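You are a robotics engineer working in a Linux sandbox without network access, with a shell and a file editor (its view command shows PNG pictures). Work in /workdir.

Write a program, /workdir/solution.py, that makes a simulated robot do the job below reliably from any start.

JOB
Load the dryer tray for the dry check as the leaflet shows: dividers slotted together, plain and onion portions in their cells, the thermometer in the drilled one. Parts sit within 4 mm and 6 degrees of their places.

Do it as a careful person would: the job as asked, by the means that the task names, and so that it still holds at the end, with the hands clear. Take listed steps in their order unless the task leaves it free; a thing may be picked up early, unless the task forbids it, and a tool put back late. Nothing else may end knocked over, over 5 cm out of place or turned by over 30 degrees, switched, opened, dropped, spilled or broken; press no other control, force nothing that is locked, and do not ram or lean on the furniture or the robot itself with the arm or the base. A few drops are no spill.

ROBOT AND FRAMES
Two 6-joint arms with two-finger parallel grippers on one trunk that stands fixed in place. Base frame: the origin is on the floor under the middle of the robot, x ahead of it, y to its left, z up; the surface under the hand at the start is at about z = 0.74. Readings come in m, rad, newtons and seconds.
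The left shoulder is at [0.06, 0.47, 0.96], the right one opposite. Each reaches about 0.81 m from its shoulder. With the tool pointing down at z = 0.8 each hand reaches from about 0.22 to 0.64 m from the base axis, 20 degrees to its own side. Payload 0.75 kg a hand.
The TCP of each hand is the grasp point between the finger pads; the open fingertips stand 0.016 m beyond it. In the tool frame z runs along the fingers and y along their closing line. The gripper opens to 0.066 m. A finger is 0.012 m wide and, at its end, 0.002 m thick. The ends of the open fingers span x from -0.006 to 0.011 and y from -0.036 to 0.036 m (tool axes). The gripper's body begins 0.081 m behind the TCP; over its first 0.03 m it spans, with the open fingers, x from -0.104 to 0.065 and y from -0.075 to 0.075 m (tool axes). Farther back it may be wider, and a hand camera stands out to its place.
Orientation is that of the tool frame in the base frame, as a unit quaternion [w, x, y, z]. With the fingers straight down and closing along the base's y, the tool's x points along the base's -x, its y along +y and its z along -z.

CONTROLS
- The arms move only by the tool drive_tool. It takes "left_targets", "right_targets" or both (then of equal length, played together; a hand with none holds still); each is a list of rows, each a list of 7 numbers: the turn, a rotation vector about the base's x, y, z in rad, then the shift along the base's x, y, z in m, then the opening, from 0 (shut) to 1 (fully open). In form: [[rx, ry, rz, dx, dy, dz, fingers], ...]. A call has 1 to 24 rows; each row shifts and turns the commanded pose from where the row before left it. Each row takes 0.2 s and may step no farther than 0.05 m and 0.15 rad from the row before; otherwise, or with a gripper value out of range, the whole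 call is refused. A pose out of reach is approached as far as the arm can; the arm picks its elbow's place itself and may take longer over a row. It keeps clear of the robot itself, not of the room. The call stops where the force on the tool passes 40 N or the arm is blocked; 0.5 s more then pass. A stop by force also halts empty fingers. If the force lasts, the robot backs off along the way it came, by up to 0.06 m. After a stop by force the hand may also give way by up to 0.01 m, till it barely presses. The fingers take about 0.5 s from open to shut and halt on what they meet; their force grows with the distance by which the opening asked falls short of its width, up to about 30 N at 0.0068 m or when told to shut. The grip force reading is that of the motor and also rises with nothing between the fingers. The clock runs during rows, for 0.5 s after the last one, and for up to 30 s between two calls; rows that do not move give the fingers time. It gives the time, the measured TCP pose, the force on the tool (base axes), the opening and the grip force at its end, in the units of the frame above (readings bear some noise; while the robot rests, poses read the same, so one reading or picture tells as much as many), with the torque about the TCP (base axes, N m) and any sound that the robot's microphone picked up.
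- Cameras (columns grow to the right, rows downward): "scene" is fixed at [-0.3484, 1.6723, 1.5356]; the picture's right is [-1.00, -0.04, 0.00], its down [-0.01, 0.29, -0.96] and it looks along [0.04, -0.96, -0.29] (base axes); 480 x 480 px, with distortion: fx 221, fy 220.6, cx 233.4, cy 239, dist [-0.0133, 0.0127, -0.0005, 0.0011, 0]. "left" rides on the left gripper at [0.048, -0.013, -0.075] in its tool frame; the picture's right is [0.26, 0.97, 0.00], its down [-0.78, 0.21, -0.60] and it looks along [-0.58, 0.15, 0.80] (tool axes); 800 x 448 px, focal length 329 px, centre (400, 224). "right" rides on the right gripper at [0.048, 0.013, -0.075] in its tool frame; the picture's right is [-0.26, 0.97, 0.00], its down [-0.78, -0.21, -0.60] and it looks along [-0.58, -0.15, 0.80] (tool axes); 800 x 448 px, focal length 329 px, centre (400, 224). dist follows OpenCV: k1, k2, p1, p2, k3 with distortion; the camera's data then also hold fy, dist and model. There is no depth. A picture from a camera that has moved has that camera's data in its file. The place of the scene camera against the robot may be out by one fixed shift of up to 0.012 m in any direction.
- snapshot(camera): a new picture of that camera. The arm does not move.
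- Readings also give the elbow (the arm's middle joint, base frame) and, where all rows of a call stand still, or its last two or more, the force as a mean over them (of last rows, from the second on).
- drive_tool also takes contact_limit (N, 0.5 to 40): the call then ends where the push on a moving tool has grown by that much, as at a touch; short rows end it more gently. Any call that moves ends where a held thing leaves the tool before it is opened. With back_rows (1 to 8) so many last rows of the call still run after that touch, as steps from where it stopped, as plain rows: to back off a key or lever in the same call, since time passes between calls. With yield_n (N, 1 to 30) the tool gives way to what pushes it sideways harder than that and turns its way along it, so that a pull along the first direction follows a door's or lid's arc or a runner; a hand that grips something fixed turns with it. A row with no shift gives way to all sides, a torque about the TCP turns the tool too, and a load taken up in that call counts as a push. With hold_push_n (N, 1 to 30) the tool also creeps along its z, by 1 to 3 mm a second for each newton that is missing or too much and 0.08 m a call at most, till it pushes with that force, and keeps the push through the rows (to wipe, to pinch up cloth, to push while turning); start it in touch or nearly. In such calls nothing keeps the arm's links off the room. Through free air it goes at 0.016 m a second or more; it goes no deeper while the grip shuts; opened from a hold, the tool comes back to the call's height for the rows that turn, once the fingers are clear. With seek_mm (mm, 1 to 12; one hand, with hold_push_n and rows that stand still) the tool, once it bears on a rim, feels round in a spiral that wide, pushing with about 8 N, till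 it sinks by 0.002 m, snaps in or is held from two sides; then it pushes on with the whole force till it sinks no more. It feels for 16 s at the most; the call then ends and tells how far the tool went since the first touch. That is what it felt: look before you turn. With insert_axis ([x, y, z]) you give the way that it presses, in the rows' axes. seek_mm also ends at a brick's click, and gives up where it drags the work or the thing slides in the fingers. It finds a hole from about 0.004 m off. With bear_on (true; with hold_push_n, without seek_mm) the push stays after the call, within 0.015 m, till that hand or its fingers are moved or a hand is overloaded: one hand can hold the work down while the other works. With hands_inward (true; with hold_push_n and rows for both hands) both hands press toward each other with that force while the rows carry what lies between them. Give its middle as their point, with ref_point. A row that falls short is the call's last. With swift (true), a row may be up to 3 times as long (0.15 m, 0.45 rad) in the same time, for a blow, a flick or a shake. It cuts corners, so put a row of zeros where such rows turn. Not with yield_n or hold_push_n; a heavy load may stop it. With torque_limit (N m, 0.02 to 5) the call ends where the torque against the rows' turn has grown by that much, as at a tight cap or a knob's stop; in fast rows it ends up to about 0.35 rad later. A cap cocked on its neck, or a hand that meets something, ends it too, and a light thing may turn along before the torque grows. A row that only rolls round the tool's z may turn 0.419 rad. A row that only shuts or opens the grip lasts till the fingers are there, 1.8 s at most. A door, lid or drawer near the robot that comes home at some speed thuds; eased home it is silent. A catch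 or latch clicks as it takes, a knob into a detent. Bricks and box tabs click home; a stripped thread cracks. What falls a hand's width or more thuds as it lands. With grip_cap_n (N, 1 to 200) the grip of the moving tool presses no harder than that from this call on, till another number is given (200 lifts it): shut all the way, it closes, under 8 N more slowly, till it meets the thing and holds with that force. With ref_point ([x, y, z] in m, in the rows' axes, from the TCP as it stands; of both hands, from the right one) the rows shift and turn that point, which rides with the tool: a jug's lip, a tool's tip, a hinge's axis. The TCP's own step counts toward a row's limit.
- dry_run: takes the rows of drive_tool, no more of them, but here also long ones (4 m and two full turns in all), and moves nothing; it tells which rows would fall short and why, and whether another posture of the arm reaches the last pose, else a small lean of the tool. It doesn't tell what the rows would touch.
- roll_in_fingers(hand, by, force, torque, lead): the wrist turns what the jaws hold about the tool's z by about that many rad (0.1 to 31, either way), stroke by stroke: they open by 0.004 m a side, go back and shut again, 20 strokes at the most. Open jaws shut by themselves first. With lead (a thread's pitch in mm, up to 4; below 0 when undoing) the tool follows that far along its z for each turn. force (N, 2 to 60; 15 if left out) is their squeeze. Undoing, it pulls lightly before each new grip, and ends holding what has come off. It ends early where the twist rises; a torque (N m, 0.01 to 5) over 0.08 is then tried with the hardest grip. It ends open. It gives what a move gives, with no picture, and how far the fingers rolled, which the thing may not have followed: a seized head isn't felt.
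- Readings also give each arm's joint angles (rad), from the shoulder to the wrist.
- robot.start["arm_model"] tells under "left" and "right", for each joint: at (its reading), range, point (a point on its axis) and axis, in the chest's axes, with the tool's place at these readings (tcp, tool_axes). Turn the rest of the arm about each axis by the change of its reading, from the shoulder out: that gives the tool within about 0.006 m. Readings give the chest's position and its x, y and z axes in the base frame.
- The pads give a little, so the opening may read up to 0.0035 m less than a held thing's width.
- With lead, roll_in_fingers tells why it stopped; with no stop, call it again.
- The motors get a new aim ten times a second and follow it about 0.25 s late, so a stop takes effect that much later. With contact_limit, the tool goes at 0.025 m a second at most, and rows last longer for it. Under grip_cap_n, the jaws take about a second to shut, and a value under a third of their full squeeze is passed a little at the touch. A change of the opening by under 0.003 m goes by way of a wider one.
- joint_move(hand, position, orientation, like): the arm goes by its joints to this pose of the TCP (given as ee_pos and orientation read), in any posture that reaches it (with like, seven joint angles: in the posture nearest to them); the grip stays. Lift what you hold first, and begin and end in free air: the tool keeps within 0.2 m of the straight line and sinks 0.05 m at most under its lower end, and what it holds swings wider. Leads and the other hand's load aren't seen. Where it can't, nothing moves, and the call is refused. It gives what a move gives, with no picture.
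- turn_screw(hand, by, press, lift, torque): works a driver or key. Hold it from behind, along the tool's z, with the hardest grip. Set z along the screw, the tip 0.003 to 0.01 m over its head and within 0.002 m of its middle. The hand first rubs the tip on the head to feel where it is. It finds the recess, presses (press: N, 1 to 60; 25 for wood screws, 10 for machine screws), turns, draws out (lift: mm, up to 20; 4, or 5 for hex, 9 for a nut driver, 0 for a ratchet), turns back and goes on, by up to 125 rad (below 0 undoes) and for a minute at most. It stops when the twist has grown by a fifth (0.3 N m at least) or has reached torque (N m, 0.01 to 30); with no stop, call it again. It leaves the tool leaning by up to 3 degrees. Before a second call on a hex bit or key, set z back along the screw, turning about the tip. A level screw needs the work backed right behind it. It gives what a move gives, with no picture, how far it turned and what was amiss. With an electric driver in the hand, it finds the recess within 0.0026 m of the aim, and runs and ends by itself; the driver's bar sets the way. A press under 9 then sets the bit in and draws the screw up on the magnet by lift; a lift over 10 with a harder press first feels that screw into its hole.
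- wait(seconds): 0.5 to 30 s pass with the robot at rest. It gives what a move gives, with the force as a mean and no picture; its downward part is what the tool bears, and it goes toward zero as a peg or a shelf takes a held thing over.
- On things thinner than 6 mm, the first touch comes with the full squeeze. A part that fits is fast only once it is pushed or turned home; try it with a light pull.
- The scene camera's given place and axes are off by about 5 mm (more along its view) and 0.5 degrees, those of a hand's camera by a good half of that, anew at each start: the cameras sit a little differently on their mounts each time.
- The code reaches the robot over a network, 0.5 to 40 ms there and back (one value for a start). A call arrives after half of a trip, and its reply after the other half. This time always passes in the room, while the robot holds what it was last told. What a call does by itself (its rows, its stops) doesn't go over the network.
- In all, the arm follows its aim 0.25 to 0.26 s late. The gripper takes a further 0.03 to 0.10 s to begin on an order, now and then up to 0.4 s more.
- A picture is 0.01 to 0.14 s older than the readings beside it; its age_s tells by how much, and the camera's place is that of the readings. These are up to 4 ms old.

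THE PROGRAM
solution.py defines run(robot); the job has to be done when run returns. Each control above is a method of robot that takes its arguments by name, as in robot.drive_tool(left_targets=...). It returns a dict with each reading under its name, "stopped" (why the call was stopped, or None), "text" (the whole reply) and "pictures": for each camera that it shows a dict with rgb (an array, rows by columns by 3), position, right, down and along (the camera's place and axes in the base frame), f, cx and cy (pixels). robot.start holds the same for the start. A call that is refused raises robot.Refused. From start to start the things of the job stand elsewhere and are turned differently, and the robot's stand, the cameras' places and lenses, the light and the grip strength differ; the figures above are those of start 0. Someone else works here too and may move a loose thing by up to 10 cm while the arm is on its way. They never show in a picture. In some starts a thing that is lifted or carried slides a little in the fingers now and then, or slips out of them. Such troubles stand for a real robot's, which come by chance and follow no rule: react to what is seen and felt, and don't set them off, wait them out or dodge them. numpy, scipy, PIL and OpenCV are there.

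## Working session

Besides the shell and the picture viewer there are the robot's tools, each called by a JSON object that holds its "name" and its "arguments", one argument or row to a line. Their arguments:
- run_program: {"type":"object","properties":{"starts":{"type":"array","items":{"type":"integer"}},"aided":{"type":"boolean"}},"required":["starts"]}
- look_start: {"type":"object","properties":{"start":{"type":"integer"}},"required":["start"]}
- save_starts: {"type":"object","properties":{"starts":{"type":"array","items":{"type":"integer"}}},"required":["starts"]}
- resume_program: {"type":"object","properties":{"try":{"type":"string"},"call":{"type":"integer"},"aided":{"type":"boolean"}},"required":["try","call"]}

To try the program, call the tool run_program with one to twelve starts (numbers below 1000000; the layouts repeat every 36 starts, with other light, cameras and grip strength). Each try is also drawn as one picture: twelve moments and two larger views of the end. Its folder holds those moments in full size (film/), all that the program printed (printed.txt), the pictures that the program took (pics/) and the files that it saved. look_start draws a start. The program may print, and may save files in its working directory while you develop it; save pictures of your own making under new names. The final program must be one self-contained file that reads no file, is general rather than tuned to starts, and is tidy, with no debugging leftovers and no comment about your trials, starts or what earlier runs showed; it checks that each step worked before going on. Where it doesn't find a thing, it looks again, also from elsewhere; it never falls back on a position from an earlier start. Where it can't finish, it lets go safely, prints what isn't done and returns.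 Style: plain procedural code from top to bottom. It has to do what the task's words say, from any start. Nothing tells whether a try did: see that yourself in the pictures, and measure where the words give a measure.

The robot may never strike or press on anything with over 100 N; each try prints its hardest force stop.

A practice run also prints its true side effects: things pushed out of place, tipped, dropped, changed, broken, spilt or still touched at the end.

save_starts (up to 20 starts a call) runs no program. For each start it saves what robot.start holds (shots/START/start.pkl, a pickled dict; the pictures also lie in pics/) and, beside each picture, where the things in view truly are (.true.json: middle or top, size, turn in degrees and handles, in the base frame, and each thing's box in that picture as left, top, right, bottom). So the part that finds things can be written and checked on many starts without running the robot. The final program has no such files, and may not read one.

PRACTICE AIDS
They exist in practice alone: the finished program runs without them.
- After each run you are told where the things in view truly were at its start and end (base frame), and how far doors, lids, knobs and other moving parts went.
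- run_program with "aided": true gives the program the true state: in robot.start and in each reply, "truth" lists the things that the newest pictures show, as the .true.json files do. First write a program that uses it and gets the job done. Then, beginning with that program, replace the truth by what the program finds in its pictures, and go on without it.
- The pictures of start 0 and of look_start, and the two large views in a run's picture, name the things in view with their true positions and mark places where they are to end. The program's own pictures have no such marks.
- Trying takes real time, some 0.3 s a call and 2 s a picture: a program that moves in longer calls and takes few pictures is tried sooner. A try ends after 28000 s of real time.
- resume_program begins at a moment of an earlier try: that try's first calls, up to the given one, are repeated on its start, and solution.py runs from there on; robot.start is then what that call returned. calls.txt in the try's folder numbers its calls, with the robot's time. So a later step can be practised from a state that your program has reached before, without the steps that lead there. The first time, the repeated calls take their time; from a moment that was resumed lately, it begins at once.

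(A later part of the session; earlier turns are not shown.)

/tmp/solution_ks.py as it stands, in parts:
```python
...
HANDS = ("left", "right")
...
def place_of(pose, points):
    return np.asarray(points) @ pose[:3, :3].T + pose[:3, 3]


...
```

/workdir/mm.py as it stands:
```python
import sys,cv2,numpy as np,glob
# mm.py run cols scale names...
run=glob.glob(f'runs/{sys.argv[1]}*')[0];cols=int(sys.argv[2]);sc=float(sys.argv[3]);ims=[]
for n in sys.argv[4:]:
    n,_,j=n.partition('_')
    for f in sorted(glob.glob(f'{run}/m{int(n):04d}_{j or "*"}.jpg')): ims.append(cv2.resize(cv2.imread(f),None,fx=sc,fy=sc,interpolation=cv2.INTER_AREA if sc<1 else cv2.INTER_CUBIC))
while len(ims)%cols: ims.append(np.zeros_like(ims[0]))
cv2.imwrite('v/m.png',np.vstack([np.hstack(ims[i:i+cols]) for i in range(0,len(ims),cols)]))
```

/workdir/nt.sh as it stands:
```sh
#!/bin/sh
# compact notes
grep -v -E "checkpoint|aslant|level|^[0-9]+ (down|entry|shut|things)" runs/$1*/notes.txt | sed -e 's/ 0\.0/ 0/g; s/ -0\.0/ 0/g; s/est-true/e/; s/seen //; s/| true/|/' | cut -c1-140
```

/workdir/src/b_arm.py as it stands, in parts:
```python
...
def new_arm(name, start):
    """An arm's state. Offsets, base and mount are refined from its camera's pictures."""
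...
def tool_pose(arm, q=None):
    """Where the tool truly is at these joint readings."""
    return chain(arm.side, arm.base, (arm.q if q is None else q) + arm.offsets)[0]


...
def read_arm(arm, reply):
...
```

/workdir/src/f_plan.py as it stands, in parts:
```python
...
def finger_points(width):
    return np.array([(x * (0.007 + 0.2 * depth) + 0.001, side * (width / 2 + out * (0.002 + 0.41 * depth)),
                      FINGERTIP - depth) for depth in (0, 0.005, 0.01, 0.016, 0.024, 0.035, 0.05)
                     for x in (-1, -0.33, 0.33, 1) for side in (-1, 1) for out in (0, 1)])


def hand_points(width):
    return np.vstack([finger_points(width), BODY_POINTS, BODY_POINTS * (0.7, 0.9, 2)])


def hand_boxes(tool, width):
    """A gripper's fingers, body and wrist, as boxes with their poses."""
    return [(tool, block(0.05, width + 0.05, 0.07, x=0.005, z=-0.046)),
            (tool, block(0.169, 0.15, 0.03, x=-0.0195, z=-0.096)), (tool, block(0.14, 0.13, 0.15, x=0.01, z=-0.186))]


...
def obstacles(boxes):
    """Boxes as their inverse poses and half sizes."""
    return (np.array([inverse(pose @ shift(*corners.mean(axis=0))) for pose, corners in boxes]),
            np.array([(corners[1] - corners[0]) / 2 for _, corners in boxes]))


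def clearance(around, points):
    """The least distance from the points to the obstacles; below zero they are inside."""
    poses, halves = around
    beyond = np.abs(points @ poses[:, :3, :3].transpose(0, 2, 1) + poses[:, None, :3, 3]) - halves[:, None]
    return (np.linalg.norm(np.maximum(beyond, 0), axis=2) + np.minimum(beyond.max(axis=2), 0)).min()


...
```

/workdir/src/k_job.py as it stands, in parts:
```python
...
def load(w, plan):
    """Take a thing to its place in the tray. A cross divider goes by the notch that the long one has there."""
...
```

```bash
cd /workdir; ./nt.sh 029_start14 | grep -v -E "^   cross|held|lower" | cut -c1-125 | awk '/^[0-9]+ /{n=$1} n>430 && n<1000' | grep -v -E "^   .* ok" | head -75
```

```text
449 placed portion 1.8 -0.1 -0.4 0 0 -0.5 0.82/0.81 n74 | -197 -47 4 y0 t0 e 0.4 2.0 -0.9 y-0.5
449 == plan onion none gap 017 wanted 0.129
453 before thermo 0.3 -0.7 0.1 0 0 0.4 0.50 at 412.3 401.6 763.6 tilt 91.1 ([0.413, 0.384, 0.763], 92)
485 placed thermo 1.1 -0.2 2.6 0.2 4.0 99.0
485 == plan onion none gap 039 wanted 0.129
490 before tray -0.1 0.2 0 0 0 0.1 0.92/0.84 n108 | 571 121 758 y-90 t0 e -1.9 4.3 0.9 y0.9
497 slid tray 0.5 0 -1.2 
502 slid to tray 0.2 0.4 0 0 0 0.1 0.89/0.88 n131 | 533 122 758 y-90 t0 e -2.2 3.7 0.9 y1.0
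502 == plan onion none gap 001 wanted 091
506 before thermo -1.9 0.7 0 0 0 -0.1 0.50 at 402.0 404.4 765.0 tilt 93.5
520 placed thermo 0.9 0.1 1.0 0 -0.2 0
520 == plan onion none gap inf wanted 091
525 before tray 0 0.1 0 0 0 0.1 0.92/0.83 n104 | 533 122 758 y-90 t0 e -2.3 3.7 0.9 y1.1
535 slid tray -0.8 0.3 -2.5 
540 slid to tray 0.4 -0.8 0 0 0 -0.3 0.36/0.77 n122 | 442 122 758 y-90 t0 e -1.6 2.8 0.9 y0.8
540 == plan onion none gap inf wanted 000
544 before portion 0 -0.9 0 0 0 0 0.95/0.98 n88 onion 0.86 1.05 q11 | 537 186 -7 y94 t0 e 2.2 -1.7 -0.9 y-0.2
559 placed portion 0 0 -0.4 0 0 0.4 0.87/0.81 n72 | 98 47 4 y180 t0 e 0.4 -0.2 -0.9 y0.4
559 == plan onion none gap inf wanted 001
563 before portion -0.1 0.6 0 0 0 -0.2 0.93/0.97 n70 onion 0.84 1.01 q21 | 317 -6 1 y93 t0 e 0.2 -2.3 -0.9 y-0.2
575 TROUBLE the portion sits badly in the fingers 
584 found portion  0.98/0.99 n255 onion 0.84 1.01 q21 | 319 -2 1 y92 t0 e 2.0 -2.1 -0.9 y-0.3
584 == plan cross right lean5 off-17 yaw0 cost 0.6 from 445.0 -19.0 759.4 gap inf wanted 001
587 before cross 0.1 -1.7 0 0 0 0.2 0.71/0.95 n130 | 145 3 1 y-90 t0 e -1.0 -1.4 -0.5 y0.0
596 slid cross -0.4 0.7 2.0 
600 slid to cross -2.2 -1.6 0 0 0 -0.4 0.84/0.95 n139 | 150 2 1 y-90 t0 e -1.7 -1.6 -0.5 y0.0
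630 inspect tray-home -185.7 -0.1 0.3 0 0 0.5 0.66
   onion 98.4 46.8 off -3.3 3.0 -0.4 y1.3 0.86/0.80 BAD true -4.4 4.2 0.5
630 == plan cross left lean0 off17 yaw0 cost 0.4 from 441.8 73.9 759.5 gap inf wanted 001
634 before cross -0.2 0.7 0 0 0 -0.1 0.78/0.94 n160 | 51 1 1 y96 t0 e -0.6 -1.3 -0.4 y-0.6
639 slid cross 0.1 -0.7 2.4 
643 slid to cross 0.5 2.0 0 0 0 0.3 0.66/0.94 n130 | 47 1 1 y92 t0 e 2.0 -1.0 -0.5 y-2.0
673 inspect tray-home -185.6 0 0.3 0 0 0.5 0.67
   onion 98.4 46.8 off -3.6 2.9 -0.4 y1.1 0.95/0.95 BAD true -4.4 4.2 0.5
673 == plan onion left lean20 off0 yaw-89 cost 0.2 from 492.6 30.4 761.9 gap inf wanted 001
677 before portion 0.1 0 0 0 0 0 0.90/0.85 n76 onion 0.87 1.05 q23 | 94 51 4 y-178 t0 e 0.7 -1.3 -1.0 y-0.9
685 slid portion -0.9 -1.2 1.7 
689 slid to portion 1.2 1.1 0 0 0 0 0.90/0.90 n76 | 98 49 4 y180 t0 e -0.8 -1.1 -0.5 y0.0
689 == plan onion none gap inf wanted 002
693 before portion -0.3 0.6 0 0 0 -0.1 0.94/0.97 n73 onion 0.84 1.01 q21 | 319 -2 1 y92 t0 e -0.3 -3.2 -0.8 y-0.4
713 placed portion 0.4 0.5 -0.3 0 0 0.5 0.91/0.88 n48 | 1 -46 4 y-179 t0 e -1.5 -0.4 -0.8 y-0.5
713 == plan onion none gap inf wanted 002
716 before portion -0.3 -0.4 0 0 0 0 0.90/0.86 n93 onion 0.86 1.04 q15 | 441 -17 1 y100 t0 e 0.7 -4.1 -1.0 y0.5
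735 placed portion -0.8 -0.4 -0.3 0 0 0.2 0.92/0.89 n58 | 99 -46 4 y180 t0 e -0.2 -1.6 -0.8 y0.2
735 == plan onion none gap inf wanted 001
738 before portion 0.3 -0.4 0 0 0 0.3 0.95/0.98 n93 onion 0.84 1.02 q12 | 317 114 1 y85 t0 e 1.7 -3.2 -0.9 y-0.2
754 placed portion -0.5 0.9 -0.3 0 0 -0.1 0.84/0.67 n76 | 196 48 4 y180 t0 e -0.1 -1.6 -0.8 y-0.1
754 == plan onion none gap inf wanted 002
757 before portion 0.4 -0.2 0 0 0 0.5 0.95/0.98 n88 onion 0.78 1.01 q6 | 317 234 1 y93 t0 e 2.6 -2.8 -0.8 y-0.1
774 placed portion -0.4 0.3 -0.3 0 0 0.4 0.88/0.85 n55 | 198 -45 4 y180 t0 e -1.5 -2.2 -0.8 y0.4
774 == plan onion left lean25 off0 yaw-89 cost 0.5 from 397.7 -72.0 762.0 gap inf wanted 002
778 before portion 0.7 -0.5 0 0 0 0.3 0.91/0.89 n74 onion 0.86 1.01 q19 | 198 -45 4 y180 t0 e -1.4 -1.4 -0.8 y0.6
807 placed portion -2.6 0.2 -0.3 0 0 0.1 0.92/0.92 n60 | 0 45 4 y180 t0 e -0.3 -0.8 -0.8 y0.1
807 == plan drilled right lean30 off8 yaw90 cost 6.4 from 692.5 -303.5 759.1 gap inf wanted 002
811 before portion -1.2 -1.1 0 0 0 -0.3 0.95/0.98 n86 drilled 0.75 0.12 q7 | 430 247 1 y-136 t0 e 2.6 -4.2 -0.7 y-0.3
829 placed portion -1.3 -1.0 -0.3 0 0 0 0.92/0.92 n55 | 199 -46 4 y1 t0 e -1.2 -2.1 -0.8 y-1.0
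859 inspect tray-home -185.6 0.1 0.3 0 0 0.4 0.69
864 before tray -0.7 0.9 0 0 0 0.1 0.27/0.35 n136 | 442 122 758 y-90 t0 e -1.2 3.3 0.9 y1.0
864 TROUBLE the tray is not where it was 
905 before tray 0.2 0 0 0 0 0 0.29/0.48 n194 | 442 122 758 y-90 t0 e -0.6 2.4 0.7 y0.9
905 TROUBLE the tray is not where it was 
947 before tray 0.1 0.1 0 0 0 0 0.32/0.50 n195 | 442 122 758 y-90 t0 e -0.5 2.6 0.7 y0.9
947 TROUBLE the tray is not where it was 
985 before tray 0.1 0 0 0 0 -0.1 0.33/0.53 n195 | 442 122 758 y-90 t0 e -0.6 2.5 0.6 y0.8
985 TROUBLE the tray is not where it was 
```

```bash
cd /workdir && grep -v checkpoint runs/029_start14/notes.txt | awk '/^[0-9]+ /{n=$1} n>=559 && n<=584' | cut -c1-150; grep -v checkpoint runs/029_start14/notes.txt | grep -B6 -A3 "TROUBLE a move" | cut -c1-150; ls runs/029_start14/m05[67]*; cat jl.py
```

```text
559 placed portion -0.0 -0.0 -0.4 -0.0 0.0 0.4 seen 0.87/0.81 n72 | true 98 47 4 y180 t0 est-true 0.4 -0.2 -0.9 y0.4
559 == plan onion none gap inf wanted 0.001
563 before portion -0.1 0.6 0.0 0.0 0.0 -0.2 seen 0.93/0.97 n70 onion 0.84 1.01 q21 | true 317 -6 1 y93 t0 est-true 0.2 -2.3 -0.9 y-0.2
565 down portion -2.3 -1.6 -1.6 
566 down again portion 3.4 0.5 2.2 
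567 shut portion 3.7 0.7 2.4 w 66.1 56.7
571 held portion 0.6 0.1 1.3 -0.0 1.0 0.0 seen 0.04/0.12 n41 | true 0 -46 11 y180 t9 est-true -1.0 -1.0 20.8 y0.6
571 held portion -1.4 -0.1 -2.4 -0.0 -10.5 -0.1 seen 0.21/0.33 n56 | true 0 -46 11 y180 t9 est-true -0.7 -0.9 25.0 y0.8
571 held portion 2.3 0.0 3.2 -0.0 11.5 -0.0 seen 0.00/0.07 n40 | true 0 -46 11 y180 t9 est-true -0.0 -1.1 18.3 y0.7
571 held portion -12.9 -0.0 -0.5 -0.0 -0.6 0.0 seen 0.18/0.32 n45 | true 0 -46 11 y180 t9 est-true -11.3 -1.3 29.1 y0.7
571 held portion -13.8 -0.0 -3.9 0.0 -11.6 0.0 seen 0.02/0.06 n56 | true 0 -46 11 y180 t9 est-true -10.3 -1.2 32.5 y0.6
571 held portion -7.6 0.0 4.3 -0.0 12.9 0.0 seen 0.03/0.14 n30 | true 0 -46 11 y180 t9 est-true -8.8 -1.4 22.3 y0.7
571 held portion 12.0 0.0 0.7 -0.0 1.8 0.1 seen 0.28/0.52 n49 | true 0 -46 11 y180 t9 est-true 10.2 -1.3 15.7 y0.6
571 held portion 8.9 0.0 -3.8 -0.0 -11.2 0.1 seen 0.27/0.50 n51 | true 0 -46 11 y180 t9 est-true 9.9 -1.4 21.1 y0.6
571 held portion 17.6 -0.2 7.8 -0.0 16.8 0.2 seen 0.51/0.52 n44 | true 0 -46 11 y180 t9 est-true 11.9 -1.4 6.7 y0.6
575 TROUBLE the portion sits badly in the fingers 
584 aslant portion 1.2 -0.2 -16.7 1.5 1.7 -0.2  0.98
584 level portion 1.4 -0.1 -17.3 -0.5 1.0 -0.5  0.98
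584 found portion  seen 0.98/0.99 n255 onion 0.84 1.01 q21 | true 319 -2 1 y92 t0 est-true 2.0 -2.1 -0.9 y-0.3
584 == plan cross right lean5 off-17 yaw0 cost 0.6 from 445.0 -19.0 759.4 gap inf wanted 0.001
207 level cross -0.2 0.1 -1.4 0.4 -0.4 -0.2  0.70
207 placed cross -0.1 -1.7 -0.2 0.0 0.0 0.7 seen 0.70/0.85 n209 | true 148 2 1 y-89 t0 est-true 1.7 -2.3 -0.8 y-0.8
207 == plan cross left lean0 off17 yaw0 cost 7.7 from 354.1 144.2 748.0 gap 0.018 wanted 0.131
211 before cross 1.0 0.5 -0.0 0.0 -0.0 -0.1 seen 0.61/0.75 n198 | true -21 -215 -10 y0 t0 est-true -0.9 -0.3 -0.8 y-0.4
213 down cross 0.4 -2.0 -4.1 
214 down again cross -0.1 -1.9 -3.9 
215 TROUBLE a move was stopped: stopped in row 1 (left hand): the force on the tool passed its limit at 40 N (the readings are from after the stop); t
224 aslant cross 1.6 -2.3 -1.2 0.3 -0.0 0.0  0.91
224 level cross 1.3 -2.1 0.0 0.0 0.0 -0.1  0.90
224 found cross  seen 0.90/0.87 n431 | true -20 -212 -10 y0 t0 est-true 0.2 -2.0 -0.8 y-0.5
runs/029_start14/m0563_0.jpg
runs/029_start14/m0571_0.jpg
import pickle,sys,glob,numpy as np,solution as S
np.set_printoptions(precision=1,suppress=True,linewidth=220)
# jl.py run hand first last : commanded and actual joint steps (mrad)
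L=pickle.load(open(glob.glob(f'runs/{sys.argv[1]}*')[0]+'/log.pkl','rb'));h=sys.argv[2];a=S.new_arm(h,L[0][2]);last=None
for i in range(int(sys.argv[3])-3,int(sys.argv[4])+1):
    n,kw,r=L[i]
    if n!='drive_tool': continue
    S.read_arm(a,r)
    if last is not None and h+'_targets' in kw:
        R=np.array(kw[h+'_targets']);print(i,len(R),'cmd',R[:,3:6].sum(0)*1000,'moved',(np.array(r[h+'_ee_pos'])-lp)*1000,'dq',(a.q-last)*1000,'F',a.force,'tq',a.torques,'q',a.q)
    last=a.q;lp=np.array(r[h+'_ee_pos'])
```

```bash
cd /workdir && python jl.py 029_start14 right 564 574; echo; python jl.py 029_start14 left 212 216; python mm.py 029_start14 2 0.8 563 571; python - <<'EOF'
import pickle,numpy as np
L=pickle.load(open('/workdir/runs/029_start14/log.pkl','rb'))
for i in range(564,576):
    n,kw,r=L[i]
    if n=='drive_tool': print(i,np.round(r['right_ee_pos'],3),r['right_grip_width'],r['right_grip_force'],r.get('sounds') or r.get('sound'),[k for k in r if 'sound' in k])
print(L[569][2]['text'][-700:])
EOF
```

```text
562 6 cmd [ 20.3   5.5 -21.3] moved [ 16.1   2.7 -23.9] dq [-39.4  90.1 -40.9 -40.2 -58.   26. ] F [-7.5 -6.9  5.4] tq [ 0.4 -2.1  1.4  0.1  0.4  0.1] q [ 0.9  0.4  2.1 -0.9  0.5  1.6]
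564 8 cmd [ 38.2   2.4 -19.2] moved [ 37.5   3.  -19.1] dq [ -72.3  108.9 -107.6   -2.9  -38.3  -51. ] F [-9.  -7.5  5.1] tq [ 0.4 -2.   1.8  0.   0.4  0. ] q [ 0.8  0.5  2.  -0.9  0.4  1.5]
565 5 cmd [  1.   -0.3 -22.3] moved [  3.5   0.7 -20.8] dq [  -3.7   60.6   -2.2 -140.   -42.1  147. ] F [-5.3 -3.5  6.4] tq [ 0.5 -2.3  0.4  0.1  0.4  0. ] q [ 0.8  0.5  2.  -1.   0.4  1.7]
566 2 cmd [-8.4 -4.  -5.2] moved [-5.9 -2.  -3.7] dq [  6.4   1.9   9.6  17.    4.4 -16. ] F [2.4 1.2 1.8] tq [-0.3 -0.7 -0.9 -0.  -0.3 -0. ] q [ 0.8  0.5  2.  -1.   0.4  1.7]
567 1 cmd [0. 0. 0.] moved [-0.2 -0.1 -0.3] dq [ 0.2  0.   1.1 -1.1 -0.4  3. ] F [-0.1 -0.3  4.9] tq [-0.1 -1.8 -0.8 -0.1 -0.2  0. ] q [ 0.8  0.5  2.  -1.   0.4  1.7]
568 5 cmd [ 2.9  5.9 76.5] moved [-3.2 -0.1 55.1] dq [   3.1 -148.9   -5.   267.9  103.5 -293. ] F [-0.8 -0.5 -9.3] tq [ 0.1  3.4  2.1 -0.  -0.3 -0. ] q [ 0.8  0.4  2.  -0.7  0.5  1.4]
569 17 cmd [-17.9 297.3  -0.6] moved [-13.7 298.6  12. ] dq [  131.8   633.9 -1239.5  1159.2   474.2 -2190. ] F [-16.4 -21.7   1.4] tq [ 0.1 -2.1  1.3 -0.1 -0.3 -0. ] q [ 0.9  1.   0.8  0.4  1.  -0.8]
570 6 cmd [ -1.6  -1.5 -33.7] moved [ -0.6   2.  -28.9] dq [  0.6  43.8  15.4  27.8 -57.6 -51. ] F [3.4 3.9 5.8] tq [-0.2 -3.3 -2.1 -0.1  0.4 -0. ] q [ 0.9  1.1  0.8  0.4  0.9 -0.9]
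572 4 cmd [ 3.9  5.1 61.1] moved [ 0.9 -0.5 26.4] dq [ -1.1 -41.9  -6.  -14.9  37.   23. ] F [ 9.9 13.8 -7.4] tq [ 0.2  5.   1.   0.1 -0.4  0. ] q [ 0.9  1.   0.8  0.4  1.  -0.8]
573 24 cmd [  12.3 -294.7  -24.7] moved [  13.2 -288.8   -1.3] dq [ -121.7  -648.1  1212.4 -1127.9  -458.   2126. ] F [ 8.7  9.8 -8.3] tq [ 0.2  3.7 -1.   0.  -0.3  0. ] q [ 0.8  0.4  2.  -0.7  0.5  1.3]
574 2 cmd [  0.3 -12.3  -0.4] moved [  0.4 -12.6  -0.1] dq [-11.2  -9.8  18.8 -26.1  19.1  71. ] F [ 9.9 11.1 -8. ] tq [ 0.3  3.6 -1.5 -0.  -0.2 -0. ] q [ 0.8  0.4  2.  -0.7  0.5  1.4]

210 6 cmd [ -1.1  -7.8 -24.4] moved [ -1.2  -9.4 -23.7] dq [ 19.6  63.2 -10.9  -1.5 -54.   19. ] F [-7.5  8.6  4. ] tq [-0.3 -2.1  1.3  0.1  0.3  0.1] q [ 0.8  0.5  1.8  0.   0.8 -0.8]
212 4 cmd [  1.2 -11.8 -18.7] moved [  1.5 -12.3 -18.5] dq [ 19.6  64.1 -37.7  -4.1 -28.6  21. ] F [-7.2  8.9  4.5] tq [-0.4 -2.2  1.3  0.1  0.2 -0. ] q [ 0.8  0.5  1.8  0.   0.8 -0.8]
213 5 cmd [ -3.    6.6 -25.5] moved [ -0.8   2.7 -18.4] dq [ -5.1  36.9  11.6   7.3 -44.6 -16. ] F [-0.9  0.2 17.5] tq [ 0.2 -7.4 -3.5 -0.1  0.5  0.1] q [ 0.8  0.6  1.8  0.   0.8 -0.8]
214 2 cmd [ 1.8 -6.1 -2.1] moved [ 0.5 -0.1 -0.1] dq [-0.   1.4 -1.9 -2.   0.2  4. ] F [-17.   19.7  24.5] tq [ -0.7 -10.5   0.4  -0.   -0.1   0.2] q [ 0.8  0.6  1.8  0.   0.8 -0.8]
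215 1 cmd [0. 0. 0.] moved [ 2.6 -0.7 -2.8] dq [-2.9 10.2 -7.6 -0.9 -5.4 -2. ] F [ 5.8 -6.6 -2. ] tq [ 0.2  0.9 -1.5  0.1  0.3  0.1] q [ 0.8  0.6  1.8  0.   0.8 -0.8]
216 1 cmd [0. 0. 0.] moved [-6.5  0.   0.1] dq [ 7.9 -2.9  5.3  9.6 14.2 -2. ] F [-7.4  1.   2.4] tq [ 2.  -1.   0.8 -0.  -0.1  0. ] q [ 0.8  0.6  1.8  0.   0.8 -0.8]
564 [ 0.418 -0.204  0.792] 0.0662 0.0 None []
565 [ 0.422 -0.203  0.771] 0.0662 0.0 None []
566 [ 0.416 -0.205  0.767] 0.0662 0.1 None []
567 [ 0.416 -0.205  0.767] 0.0567 32.4 None []
568 [ 0.412 -0.205  0.822] 0.0567 32.9 None []
569 [0.399 0.094 0.834] 0.0566 32.6 None []
570 [0.398 0.096 0.805] 0.0566 32.7 None []
572 [0.399 0.095 0.832] 0.0566 33.0 None []
573 [ 0.412 -0.194  0.83 ] 0.0566 32.9 None []
574 [ 0.413 -0.206  0.83 ] 0.0566 32.6 None []
575 [ 0.419 -0.206  0.784] 0.0566 32.8 None []
t_torque: [0.04, 0.05, 0.02]
left_grip_width: 0.0661
left_grip_force: 0.0
left_joint angles: [-0.209, -0.295, 0.0, 2.286, 0.038, 1.147, -0.237]
left_elbow: [0.0305, 0.4623, 1.2627]
right_ee_pos: [0.3987, 0.0936, 0.8341]
right_orientation: [0.169, -0.678, 0.686, 0.201]
right_force: [-16.4, -21.7, 1.4]
right_ft_torque: [0.09, -0.24, -0.12]
right_grip_width: 0.0566
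right_grip_force: 32.6
right_joint angles: [0.927, 1.007, 0.0, 0.778, 0.415, 0.984, -0.801]
right_elbow: [0.2313, -0.2404, 1.0692]
right joints allow a turn about the tool's z of: [3.84, -2.094]
chest position: [0.0001, -0.0001, 0.96]
chest axes: [[1.0, 0.0, 0.0], [0.0, 1.0, 0.0], [0.0, 0.0, 1.0]]
stops so far: 1, the hardest at 40 N
```

View /workdir/v/m.png

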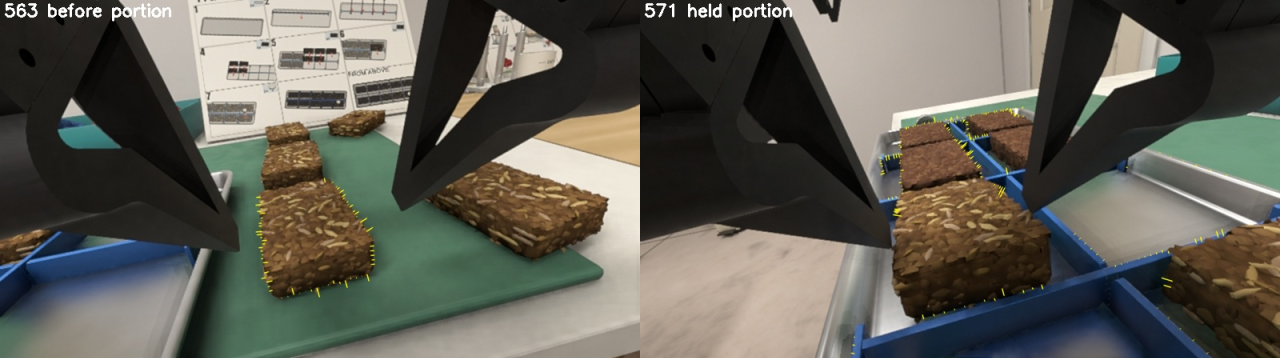

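```bash
cd /workdir && python - <<'EOF'
import glob,re
for f in sorted(glob.glob('runs/02[89]*/notes.txt')):
    n=0;last=None
    for l in open(f):
        p=l.split()
        if len(p)>8 and p[1]=='held':
            if p[0]==last: continue
            last=p[0];v=list(map(float,p[3:9]));n+=1
            seen=float(p[10].split('/')[0])
            if p[2]!='thermo' and (max(map(abs,v[:3]))>3 or abs(v[4])>4 or seen<0.6) : print(f[5:16],l.strip()[:130])
            if p[2]=='thermo' and '028_start14' not in f and (max(map(abs,v[:3]))>4 or abs(v[4])>5 or seen<0.3): print(f[5:16],l.strip()[:130])
    print(f[5:16],n)
EOF
grep -v checkpoint runs/029_start30/notes.txt | grep -B12 -A12 "TROUBLE" | cut -c1-150
```

```text
028_start14 93 held long 0.0 0.4 -0.0 -0.0 0.0 0.1 seen 0.54/0.67 n58 | true 0 1 30 y0 t0 est-true 0.0 -0.4 -0.5 y0.1
028_start14 101 held long 0.0 -0.1 -0.0 -0.0 -0.0 0.0 seen 0.56/0.67 n58 | true 1 4 35 y0 t0 est-true -0.4 -1.1 -0.6 y-0.1
028_start14 144 held cross 0.2 0.4 -0.5 -0.1 0.5 0.1 seen 0.57/0.94 n163 | true -52 2 25 y91 t1 est-true 1.4 -0.8 -0.0 y-0.4
028_start14 198 held cross -3.1 0.7 1.5 -0.0 0.6 0.1 seen 0.72/0.90 n146 | true -149 6 29 y90 t1 est-true 1.2 0.6 -1.6 y-0.5
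028_start14 113
028_start30 50 held long 0.1 0.5 -0.0 0.0 -0.0 -0.0 seen 0.59/0.67 n41 | true 0 1 33 y0 t0 est-true -1.8 0.4 -1.1 y0.1
028_start30 275 held portion 0.9 0.4 3.5 0.0 3.1 0.2 seen 0.75/0.59 n67 | true -197 -44 29 y0 t3 est-true 0.9 -2.3 1.0 y-0.4
028_start30 16
028_start37 19
028_start53 52 held long 0.0 0.2 -0.0 -0.0 0.0 0.1 seen 0.52/0.67 n45 | true -1 1 32 y0 t0 est-true 0.3 -1.8 -1.8 y-0.2
028_start53 373 held portion 3.0 0.0 4.0 -0.2 2.8 -0.1 seen 0.85/0.87 n55 | true 2 48 29 y-179 t2 est-true -0.6 -0.1 0.5 y-0.5
028_start53 390 held portion 1.9 -0.0 3.6 -0.0 3.8 0.1 seen 0.65/0.61 n55 | true 2 -44 28 y180 t3 est-true 0.1 -1.1 1.8 y0.2
028_start53 19
029_start14 88 held long 0.0 0.3 -0.0 -0.0 0.0 0.1 seen 0.55/0.67 n60 | true 2 0 30 y0 t0 est-true -1.0 -0.8 0.1 y-0.2
029_start14 194 held cross -1.6 -0.1 -2.5 -0.1 -5.5 -0.1 seen 0.80/0.98 n169 | true 149 5 31 y-89 t5 est-true 1.1 -3.2 -1.1 y-1.3
029_start14 237 held cross -2.5 0.8 3.3 -0.1 1.3 0.1 seen 0.67/0.90 n144 | true -148 -4 28 y91 t2 est-true 0.2 1.4 -1.8 y-0.3
029_start14 439 held portion 1.9 0.4 7.3 0.1 4.0 0.1 seen 0.76/0.74 n67 | true -200 -50 21 y1 t2 est-true 1.1 0.5 0.8 y-0.9
029_start14 571 held portion 0.6 0.1 1.3 -0.0 1.0 0.0 seen 0.04/0.12 n41 | true 0 -46 11 y180 t9 est-true -1.0 -1.0 20.8 y0.6
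029_start14 26
029_start30 315 held portion 2.1 -0.3 1.4 -0.1 -0.6 -0.1 seen 0.43/0.63 n60 | true 3 45 22 y-179 t12 est-true 0.6 -0.1 6.4 y-0.9
029_start30 21
029_start39 18
029_start42 93 held long 0.1 0.5 -0.0 -0.0 -0.0 0.0 seen 0.28/0.67 n53 | true 0 0 31 y0 t0 est-true -0.5 -1.4 -0.0 y-0.2
029_start42 18
029_start43 151 held cross 3.1 -0.6 2.6 -0.1 2.8 -0.6 seen 0.85/0.97 n178 | true 151 -3 25 y90 t6 est-true -0.9 -3.7 -0.2 y-0.1
029_start43 18
029_start47 18
029_start51 108 held long -0.0 -0.1 0.0 0.0 -0.0 -0.0 seen 0.38/0.68 n61 | true 1 1 28 y0 t1 est-true 0.3 -0.6 2.9 y-0.0
029_start51 158 held cross 0.4 0.4 -0.9 -0.0 0.7 0.1 seen 0.54/0.94 n170 | true -51 -1 29 y90 t1 est-true -0.7 -0.5 -0.2 y0.3
029_start51 11
029_start63 18
625 held thermo -1.0 0.8 -0.0 -0.4 -2.6 -0.3 seen 0.54 at 351.8 322.1 793.6 tilt 69.0
628 entry thermometer 0.4 -0.6 0.3 
629 lower thermometer -0.4 0.1 -1.7 
633 placed thermo 0.4 -0.1 1.7 -0.5 -0.1 0.5
640 spot 350.7 323.5 756.0 -> 348.8 321.6 764.1 tilt 69 0.18/0.18 0.40/0.53 0.26/0.32
640 offer 3.784272153369847 0
643 before thermo -0.4 1.0 -0.1 0.0 0.0 0.0 seen 0.44 at 348.4 322.5 763.9 tilt 69.0
645 down thermometer 0.8 1.0 1.5 
646 shut thermometer 1.0 1.3 1.5 w 2.3 65.7
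652 held thermo 0.5 0.5 -1.1 -0.1 2.2 -0.5 seen 0.53 at 349.0 -1.8 987.4 tilt 44.2
658 meet thermometer 1.6 -1.5 3.0 
659 shut thermometer 1.0 -1.8 2.9 w 2.1 26.3
663 TROUBLE the thermometer is not in the fingers 
696 inspect tray-home 1.5 0.8 0.2 0.0 -0.0 0.1 0.58
   long 0.0 0.0 off -1.0 0.4 -0.1 y0.7 0.90/0.92 ok true -1.0 0.0 0.5
   cross 49.2 0.0 off -0.7 1.0 -0.1 y1.4 0.56/0.77 ok true -0.2 1.0 0.5
   cross -147.6 0.0 off -0.7 -1.0 -0.2 y-1.1 0.71/0.95 ok 
   cross -49.2 0.0 off -1.2 0.2 -0.3 y0.3 0.51/0.86 ok true -0.8 0.0 0.5
   cross 147.6 0.0 off -1.8 1.8 -0.2 y-0.1 0.79/0.93 ok 
   onion 98.4 -46.8 off 0.6 1.3 -0.3 y0.7 0.95/0.95 ok 
   plain -196.8 -46.8 off 0.5 1.0 -0.4 y0.1 0.98/0.98 ok true 0.8 0.8 0.5
   plain -196.8 46.8 off 0.1 -1.2 -0.4 y0.9 0.98/0.99 ok true -0.2 -1.8 0.5
   drilled 196.8 -46.8 off -0.1 1.8 -0.4 y0.4 0.95/0.99 ok true 0.2 1.8 0.5
   onion 0.0 46.8 off 0.9 0.5 0.0 y0.6 0.92/0.92 ok true 1.0 1.2 0.5
   plain -98.4 -46.8 off -1.6 0.2 -0.4 y1.0 0.96/0.99 ok true -1.6 -0.2 0.5
```

```bash
cd /workdir && cat > wl.py <<'EOF'
import pickle,sys,glob,numpy as np
# wl.py run first last : widths, poses, sounds
L=pickle.load(open(glob.glob(f'runs/{sys.argv[1]}*')[0]+'/log.pkl','rb'))
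for i in range(int(sys.argv[2]),int(sys.argv[3])+1):
    n,kw,r=L[i]
    if n=='drive_tool':
        s=[l for l in r['text'].split('\n') if 'sound' in l or 'heard' in l or 'thud' in l]
        print(i,'+'.join(k[0] for k in kw),*['%s %s w%.1f f%.0f F%.0f'%(h[0],np.round(np.array(r[h+'_ee_pos'])*1000).astype(int),r[h+'_grip_width']*1000,r[h+'_grip_force'],np.linalg.norm(r[h+'_force'])) for h in('left','right')],(r['stopped'] or '')[:70],*s)
    else: print(i,n,kw,*[(x['centre'],x['tilt']) for x in r.get('truth',[]) if len(sys.argv)>4 and sys.argv[4] in x['name']])
EOF
python wl.py 029_start30 652 667 button; grep -v checkpoint runs/029_start30/notes.txt | awk '/^[0-9]+ /{n=$1} n>696' | grep -v "^   "| cut -c1-150; grep -E "^315 held" runs/029_start30/notes.txt | cut -c1-140
```

```text
652 snapshot {'camera': 'right'}
653 r l [352  18 982] w2.3 f33 F9 r [ 352  -18 1017] w46.0 f0 F17 
654 r l [353  20 982] w2.3 f33 F8 r [ 351   -6 1001] w46.0 f0 F18 
655 r l [355  21 980] w2.3 f32 F12 r [353  -4 999] w45.9 f0 F19 
656 r l [354  21 979] w2.3 f33 F10 r [350  -5 995] w46.0 f0 F7 
657 r l [354  20 980] w2.3 f32 F8 r [350  -4 993] w46.2 f0 F20 
658 r l [355  20 980] w2.3 f32 F8 r [350  -3 994] w46.2 f0 F20 
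659 r l [358  22 980] w2.1 f33 F8 r [351  -3 994] w26.3 f32 F16 
660 l l [361  24 977] w17.4 f0 F8 r [348  -1 995] w25.0 f33 F15 
661 l l [ 364   42 1000] w18.2 f0 F10 r [352  -4 995] w25.0 f33 F11 
662 l l [ 386   64 1026] w65.9 f0 F8 r [353  -4 995] w25.0 f33 F10 
663 l l [296 517 947] w65.9 f0 F5 r [354  -3 995] w25.0 f33 F7 
664 r l [296 517 947] w65.9 f0 F5 r [355  -4 994] w41.4 f0 F11  heard: thud
665 r l [296 517 947] w65.9 f0 F5 r [ 355   -4 1015] w41.4 f0 F10 
666 r l [296 517 947] w65.9 f0 F4 r [ 355   -4 1016] w66.1 f0 F8 
667 l+r l [301 335 982] w65.9 f0 F6 r [ 302 -323  980] w66.1 f0 F14 
704 spot 358.4 1.4 756.0 -> 361.0 23.2 763.1 tilt 87 0.03/0.03 0.14/0.16 0.11/0.13
718 spot 350.0 36.0 756.0 -> 351.0 34.1 764.0 tilt 67 0.11/0.11 0.50/0.56 0.23/0.29
718 offer 4.259374354473878 0
721 before thermo -0.5 0.4 -0.0 0.0 0.0 -0.0 seen 0.57 at 350.5 34.5 764.0 tilt 66.6 ([0.341, 0.041, 0.757], 66)
727 down thermometer 0.4 -0.4 -0.9 
728 shut thermometer 0.5 -0.4 -0.6 w 2.6 66.1
734 held thermo -0.6 0.6 -0.4 0.0 -2.8 0.1 seen 0.40 at 348.3 -3.5 986.6 tilt 104.6
740 meet thermometer -1.5 -0.5 -0.6 
741 shut thermometer -1.3 -0.3 0.1 w 2.6 28.1
746 held thermo -1.5 0.3 2.5 -0.3 -2.2 0.2 seen 0.50 at 349.0 -0.7 987.5 tilt 104.2
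753 hole [('right', '0.1 0.2'), ('left', '-0.4 0.7')] 
753 held thermo 0.3 -1.0 -0.1 -0.5 0.2 0.3 seen 0.49 at 483.2 -177.2 824.5 tilt 0.7 ([0.487, -0.175, 0.808], 1)
755 entry thermometer 0.8 0.6 1.7 
756 lower thermometer -0.3 -1.0 -3.3 
762 placed thermo 0.4 1.1 3.3 0.3 -0.3 0.2
792 inspect tray-home 1.4 0.7 0.3 0.0 -0.0 0.1 0.60
792 == plan drilled right lean5 off0 yaw89 cost 0.0 from 481.8 -176.8 762.2 gap inf wanted 0.087
797 before portion 0.1 0.1 0.0 0.0 0.0 0.0 seen 0.88/0.78 n76 drilled 0.93 0.10 q49 | true 196 -44 4 y180 t0 est-true -0.2 -0.5 -0.9 y0.3
799 down portion 1.3 0.6 2.1 
800 shut portion 0.7 0.1 2.6 w 65.9 57.1
801 slid portion -0.5 -0.5 2.9 
805 slid to portion 0.9 0.5 0.0 0.0 0.0 0.0 seen 0.85/0.69 n75 | true 196 -45 4 y179 t0 est-true 0.3 -0.9 -0.5 y1.0
835 inspect tray-home 1.4 0.7 0.4 0.0 0.0 0.1 0.60
842 found thermo -2.7 -2.9 -1.7 6.7 -4.7 0.2 seen 0.59 at 478.1 -179.9 790.9 tilt 8.1
315 held portion 2.1 -0.3 1.4 -0.1 -0.6 -0.1 seen 0.43/0.63 n60 | true 3 45 22 y-179 t12 est-true 0.6 -0.1 6.4 y-0.9
315 held portion 1.2 -0.2 -1.7 -0.0 -9.7 -0.1 seen 0.32/0.46 n60 | true 3 45 22 y-179 t12 est-true 1.4 -0.4 9.6 y-1.0
315 held portion 5.6 0.1 6.3 -0.3 11.8 -0.3 seen 0.80/0.71 n51 | true 3 45 22 y-179 t12 est-true 2.1 -0.9 0.5 y-0.6
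```

```bash
cd /workdir && python mm.py 029_start30 2 0.8 652 734; python jl.py 029_start30 right 653 660 | cut -c1-200; python - <<'EOF'
import pickle,numpy as np,solution as S
np.set_printoptions(precision=3,suppress=True)
L=pickle.load(open('/workdir/runs/029_start30/log.pkl','rb'))
for i in (658,740):
    r=L[i][2];T={}
    for h in S.HANDS:
        a=S.new_arm(h,L[0][2]);S.read_arm(a,r);T[h]=S.tool_pose(a);print(h,T[h][:3,3],'z',T[h][:3,2],'x',T[h][:3,0],a.q)
    print(np.degrees(np.arccos(T['left'][:3,2]@T['right'][:3,2])),[S.clearance(S.obstacles(S.hand_boxes(T[a],0.046)),S.place_of(T[b],S.hand_points(0.046)[len(S.finger_points(0)):])) for a,b in (S.HANDS,S.HANDS[::-1])])
    d=S.place_of(T['left'],S.finger_points(0.002))[:,None]-S.place_of(T['right'],S.finger_points(0.046))[None];print('fingers',np.linalg.norm(d,axis=2).min())
EOF
```

```text
653 6 cmd [  9.8  37.1 -18.7] moved [  8.6  40.4 -17.7] dq [  56.   132.8 -136.   -40.   -18.3   65. ] F [-10.2 -13.   -3.8] tq [-0.6 -1.7  2.2  0.1  0.5  0.1] q [0.8 0.3 1.5 0.7 0.9 0.2]
654 6 cmd [ -0.3  14.1 -19.5] moved [ -0.6  12.4 -16. ] dq [ 20.3  41.3  -5.5  13.8 -42.6 -23. ] F [ -8.9 -15.4   1.6] tq [-1.6 -3.9  0.9 -0.   0.5 -0. ] q [0.8 0.3 1.5 0.7 0.8 0.2]
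655 2 cmd [ 0.3  1.1 -4. ] moved [ 1.5  1.8 -2.2] dq [ 0.3  9.3 -6.3  1.9 -3.6  3. ] F [-10.3 -15.6   1.7] tq [-1.2 -4.2  1.   0.1  0.2 -0.1] q [0.8 0.3 1.5 0.7 0.8 0.2]
656 2 cmd [-4.  -4.4 -8.5] moved [-2.6 -0.9 -3.7] dq [  3.5   1.4   4.4 -10.6   6.3   9. ] F [2.6 2.1 6.2] tq [-0.2 -2.1 -2.1 -0.1 -0.2 -0.1] q [0.8 0.3 1.5 0.7 0.8 0.2]
657 2 cmd [7.3 2.2 8.1] moved [-0.8  1.  -2.3] dq [  0.7   4.7   0.7   7.   -0.  -10. ] F [-13.2 -14.8  -2.3] tq [ 0.  -2.6  2.3  0.   0.4 -0.1] q [0.8 0.3 1.5 0.7 0.8 0.2]
658 2 cmd [ 1.3 -0.7  2.2] moved [0.7 0.9 1. ] dq [ -2.    1.6  -2.1  11.   -0.9 -11. ] F [-14.8 -13.5  -2.6] tq [ 0.9 -2.4  2.4 -0.2  0.  -0.1] q [0.8 0.3 1.5 0.7 0.8 0.2]
659 1 cmd [0. 0. 0.] moved [0.5 0.3 0.2] dq [-1.1  4.  -7.6 -1.9  7.9 -3. ] F [-12.3  -9.6   0.5] tq [ 1.2 -3.   1.1 -0.1 -0.4 -0.1] q [0.8 0.3 1.5 0.7 0.8 0.2]
left [0.355 0.02  0.98 ] z [-0.423 -0.789 -0.446] x [ 0.478 -0.613  0.629] [0.656 0.532 1.447 1.192 1.255 2.053]
right [ 0.35  -0.003  0.994] z [-0.028  0.68  -0.733] x [-0.968 -0.202 -0.151] [0.841 0.337 1.515 0.695 0.833 0.218]
101.41018417830512 [np.float64(0.04626059029755011), np.float64(0.046913611345583375)]
fingers 0.0034087389824443547
left [0.35  0.02  1.001] z [-0.505 -0.833 -0.225] x [-0.852  0.438  0.287] [ 0.627  0.578  1.452  1.401  1.398 -0.136]
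right [ 0.357 -0.007  0.986] z [-0.557  0.828  0.059] x [-0.752 -0.533  0.388] [ 0.629  0.77   1.365  1.641  1.571 -0.166]
115.00003309115259 [np.float64(0.04406089735856458), np.float64(0.044560835899791394)]
fingers 0.002430114735821083
```

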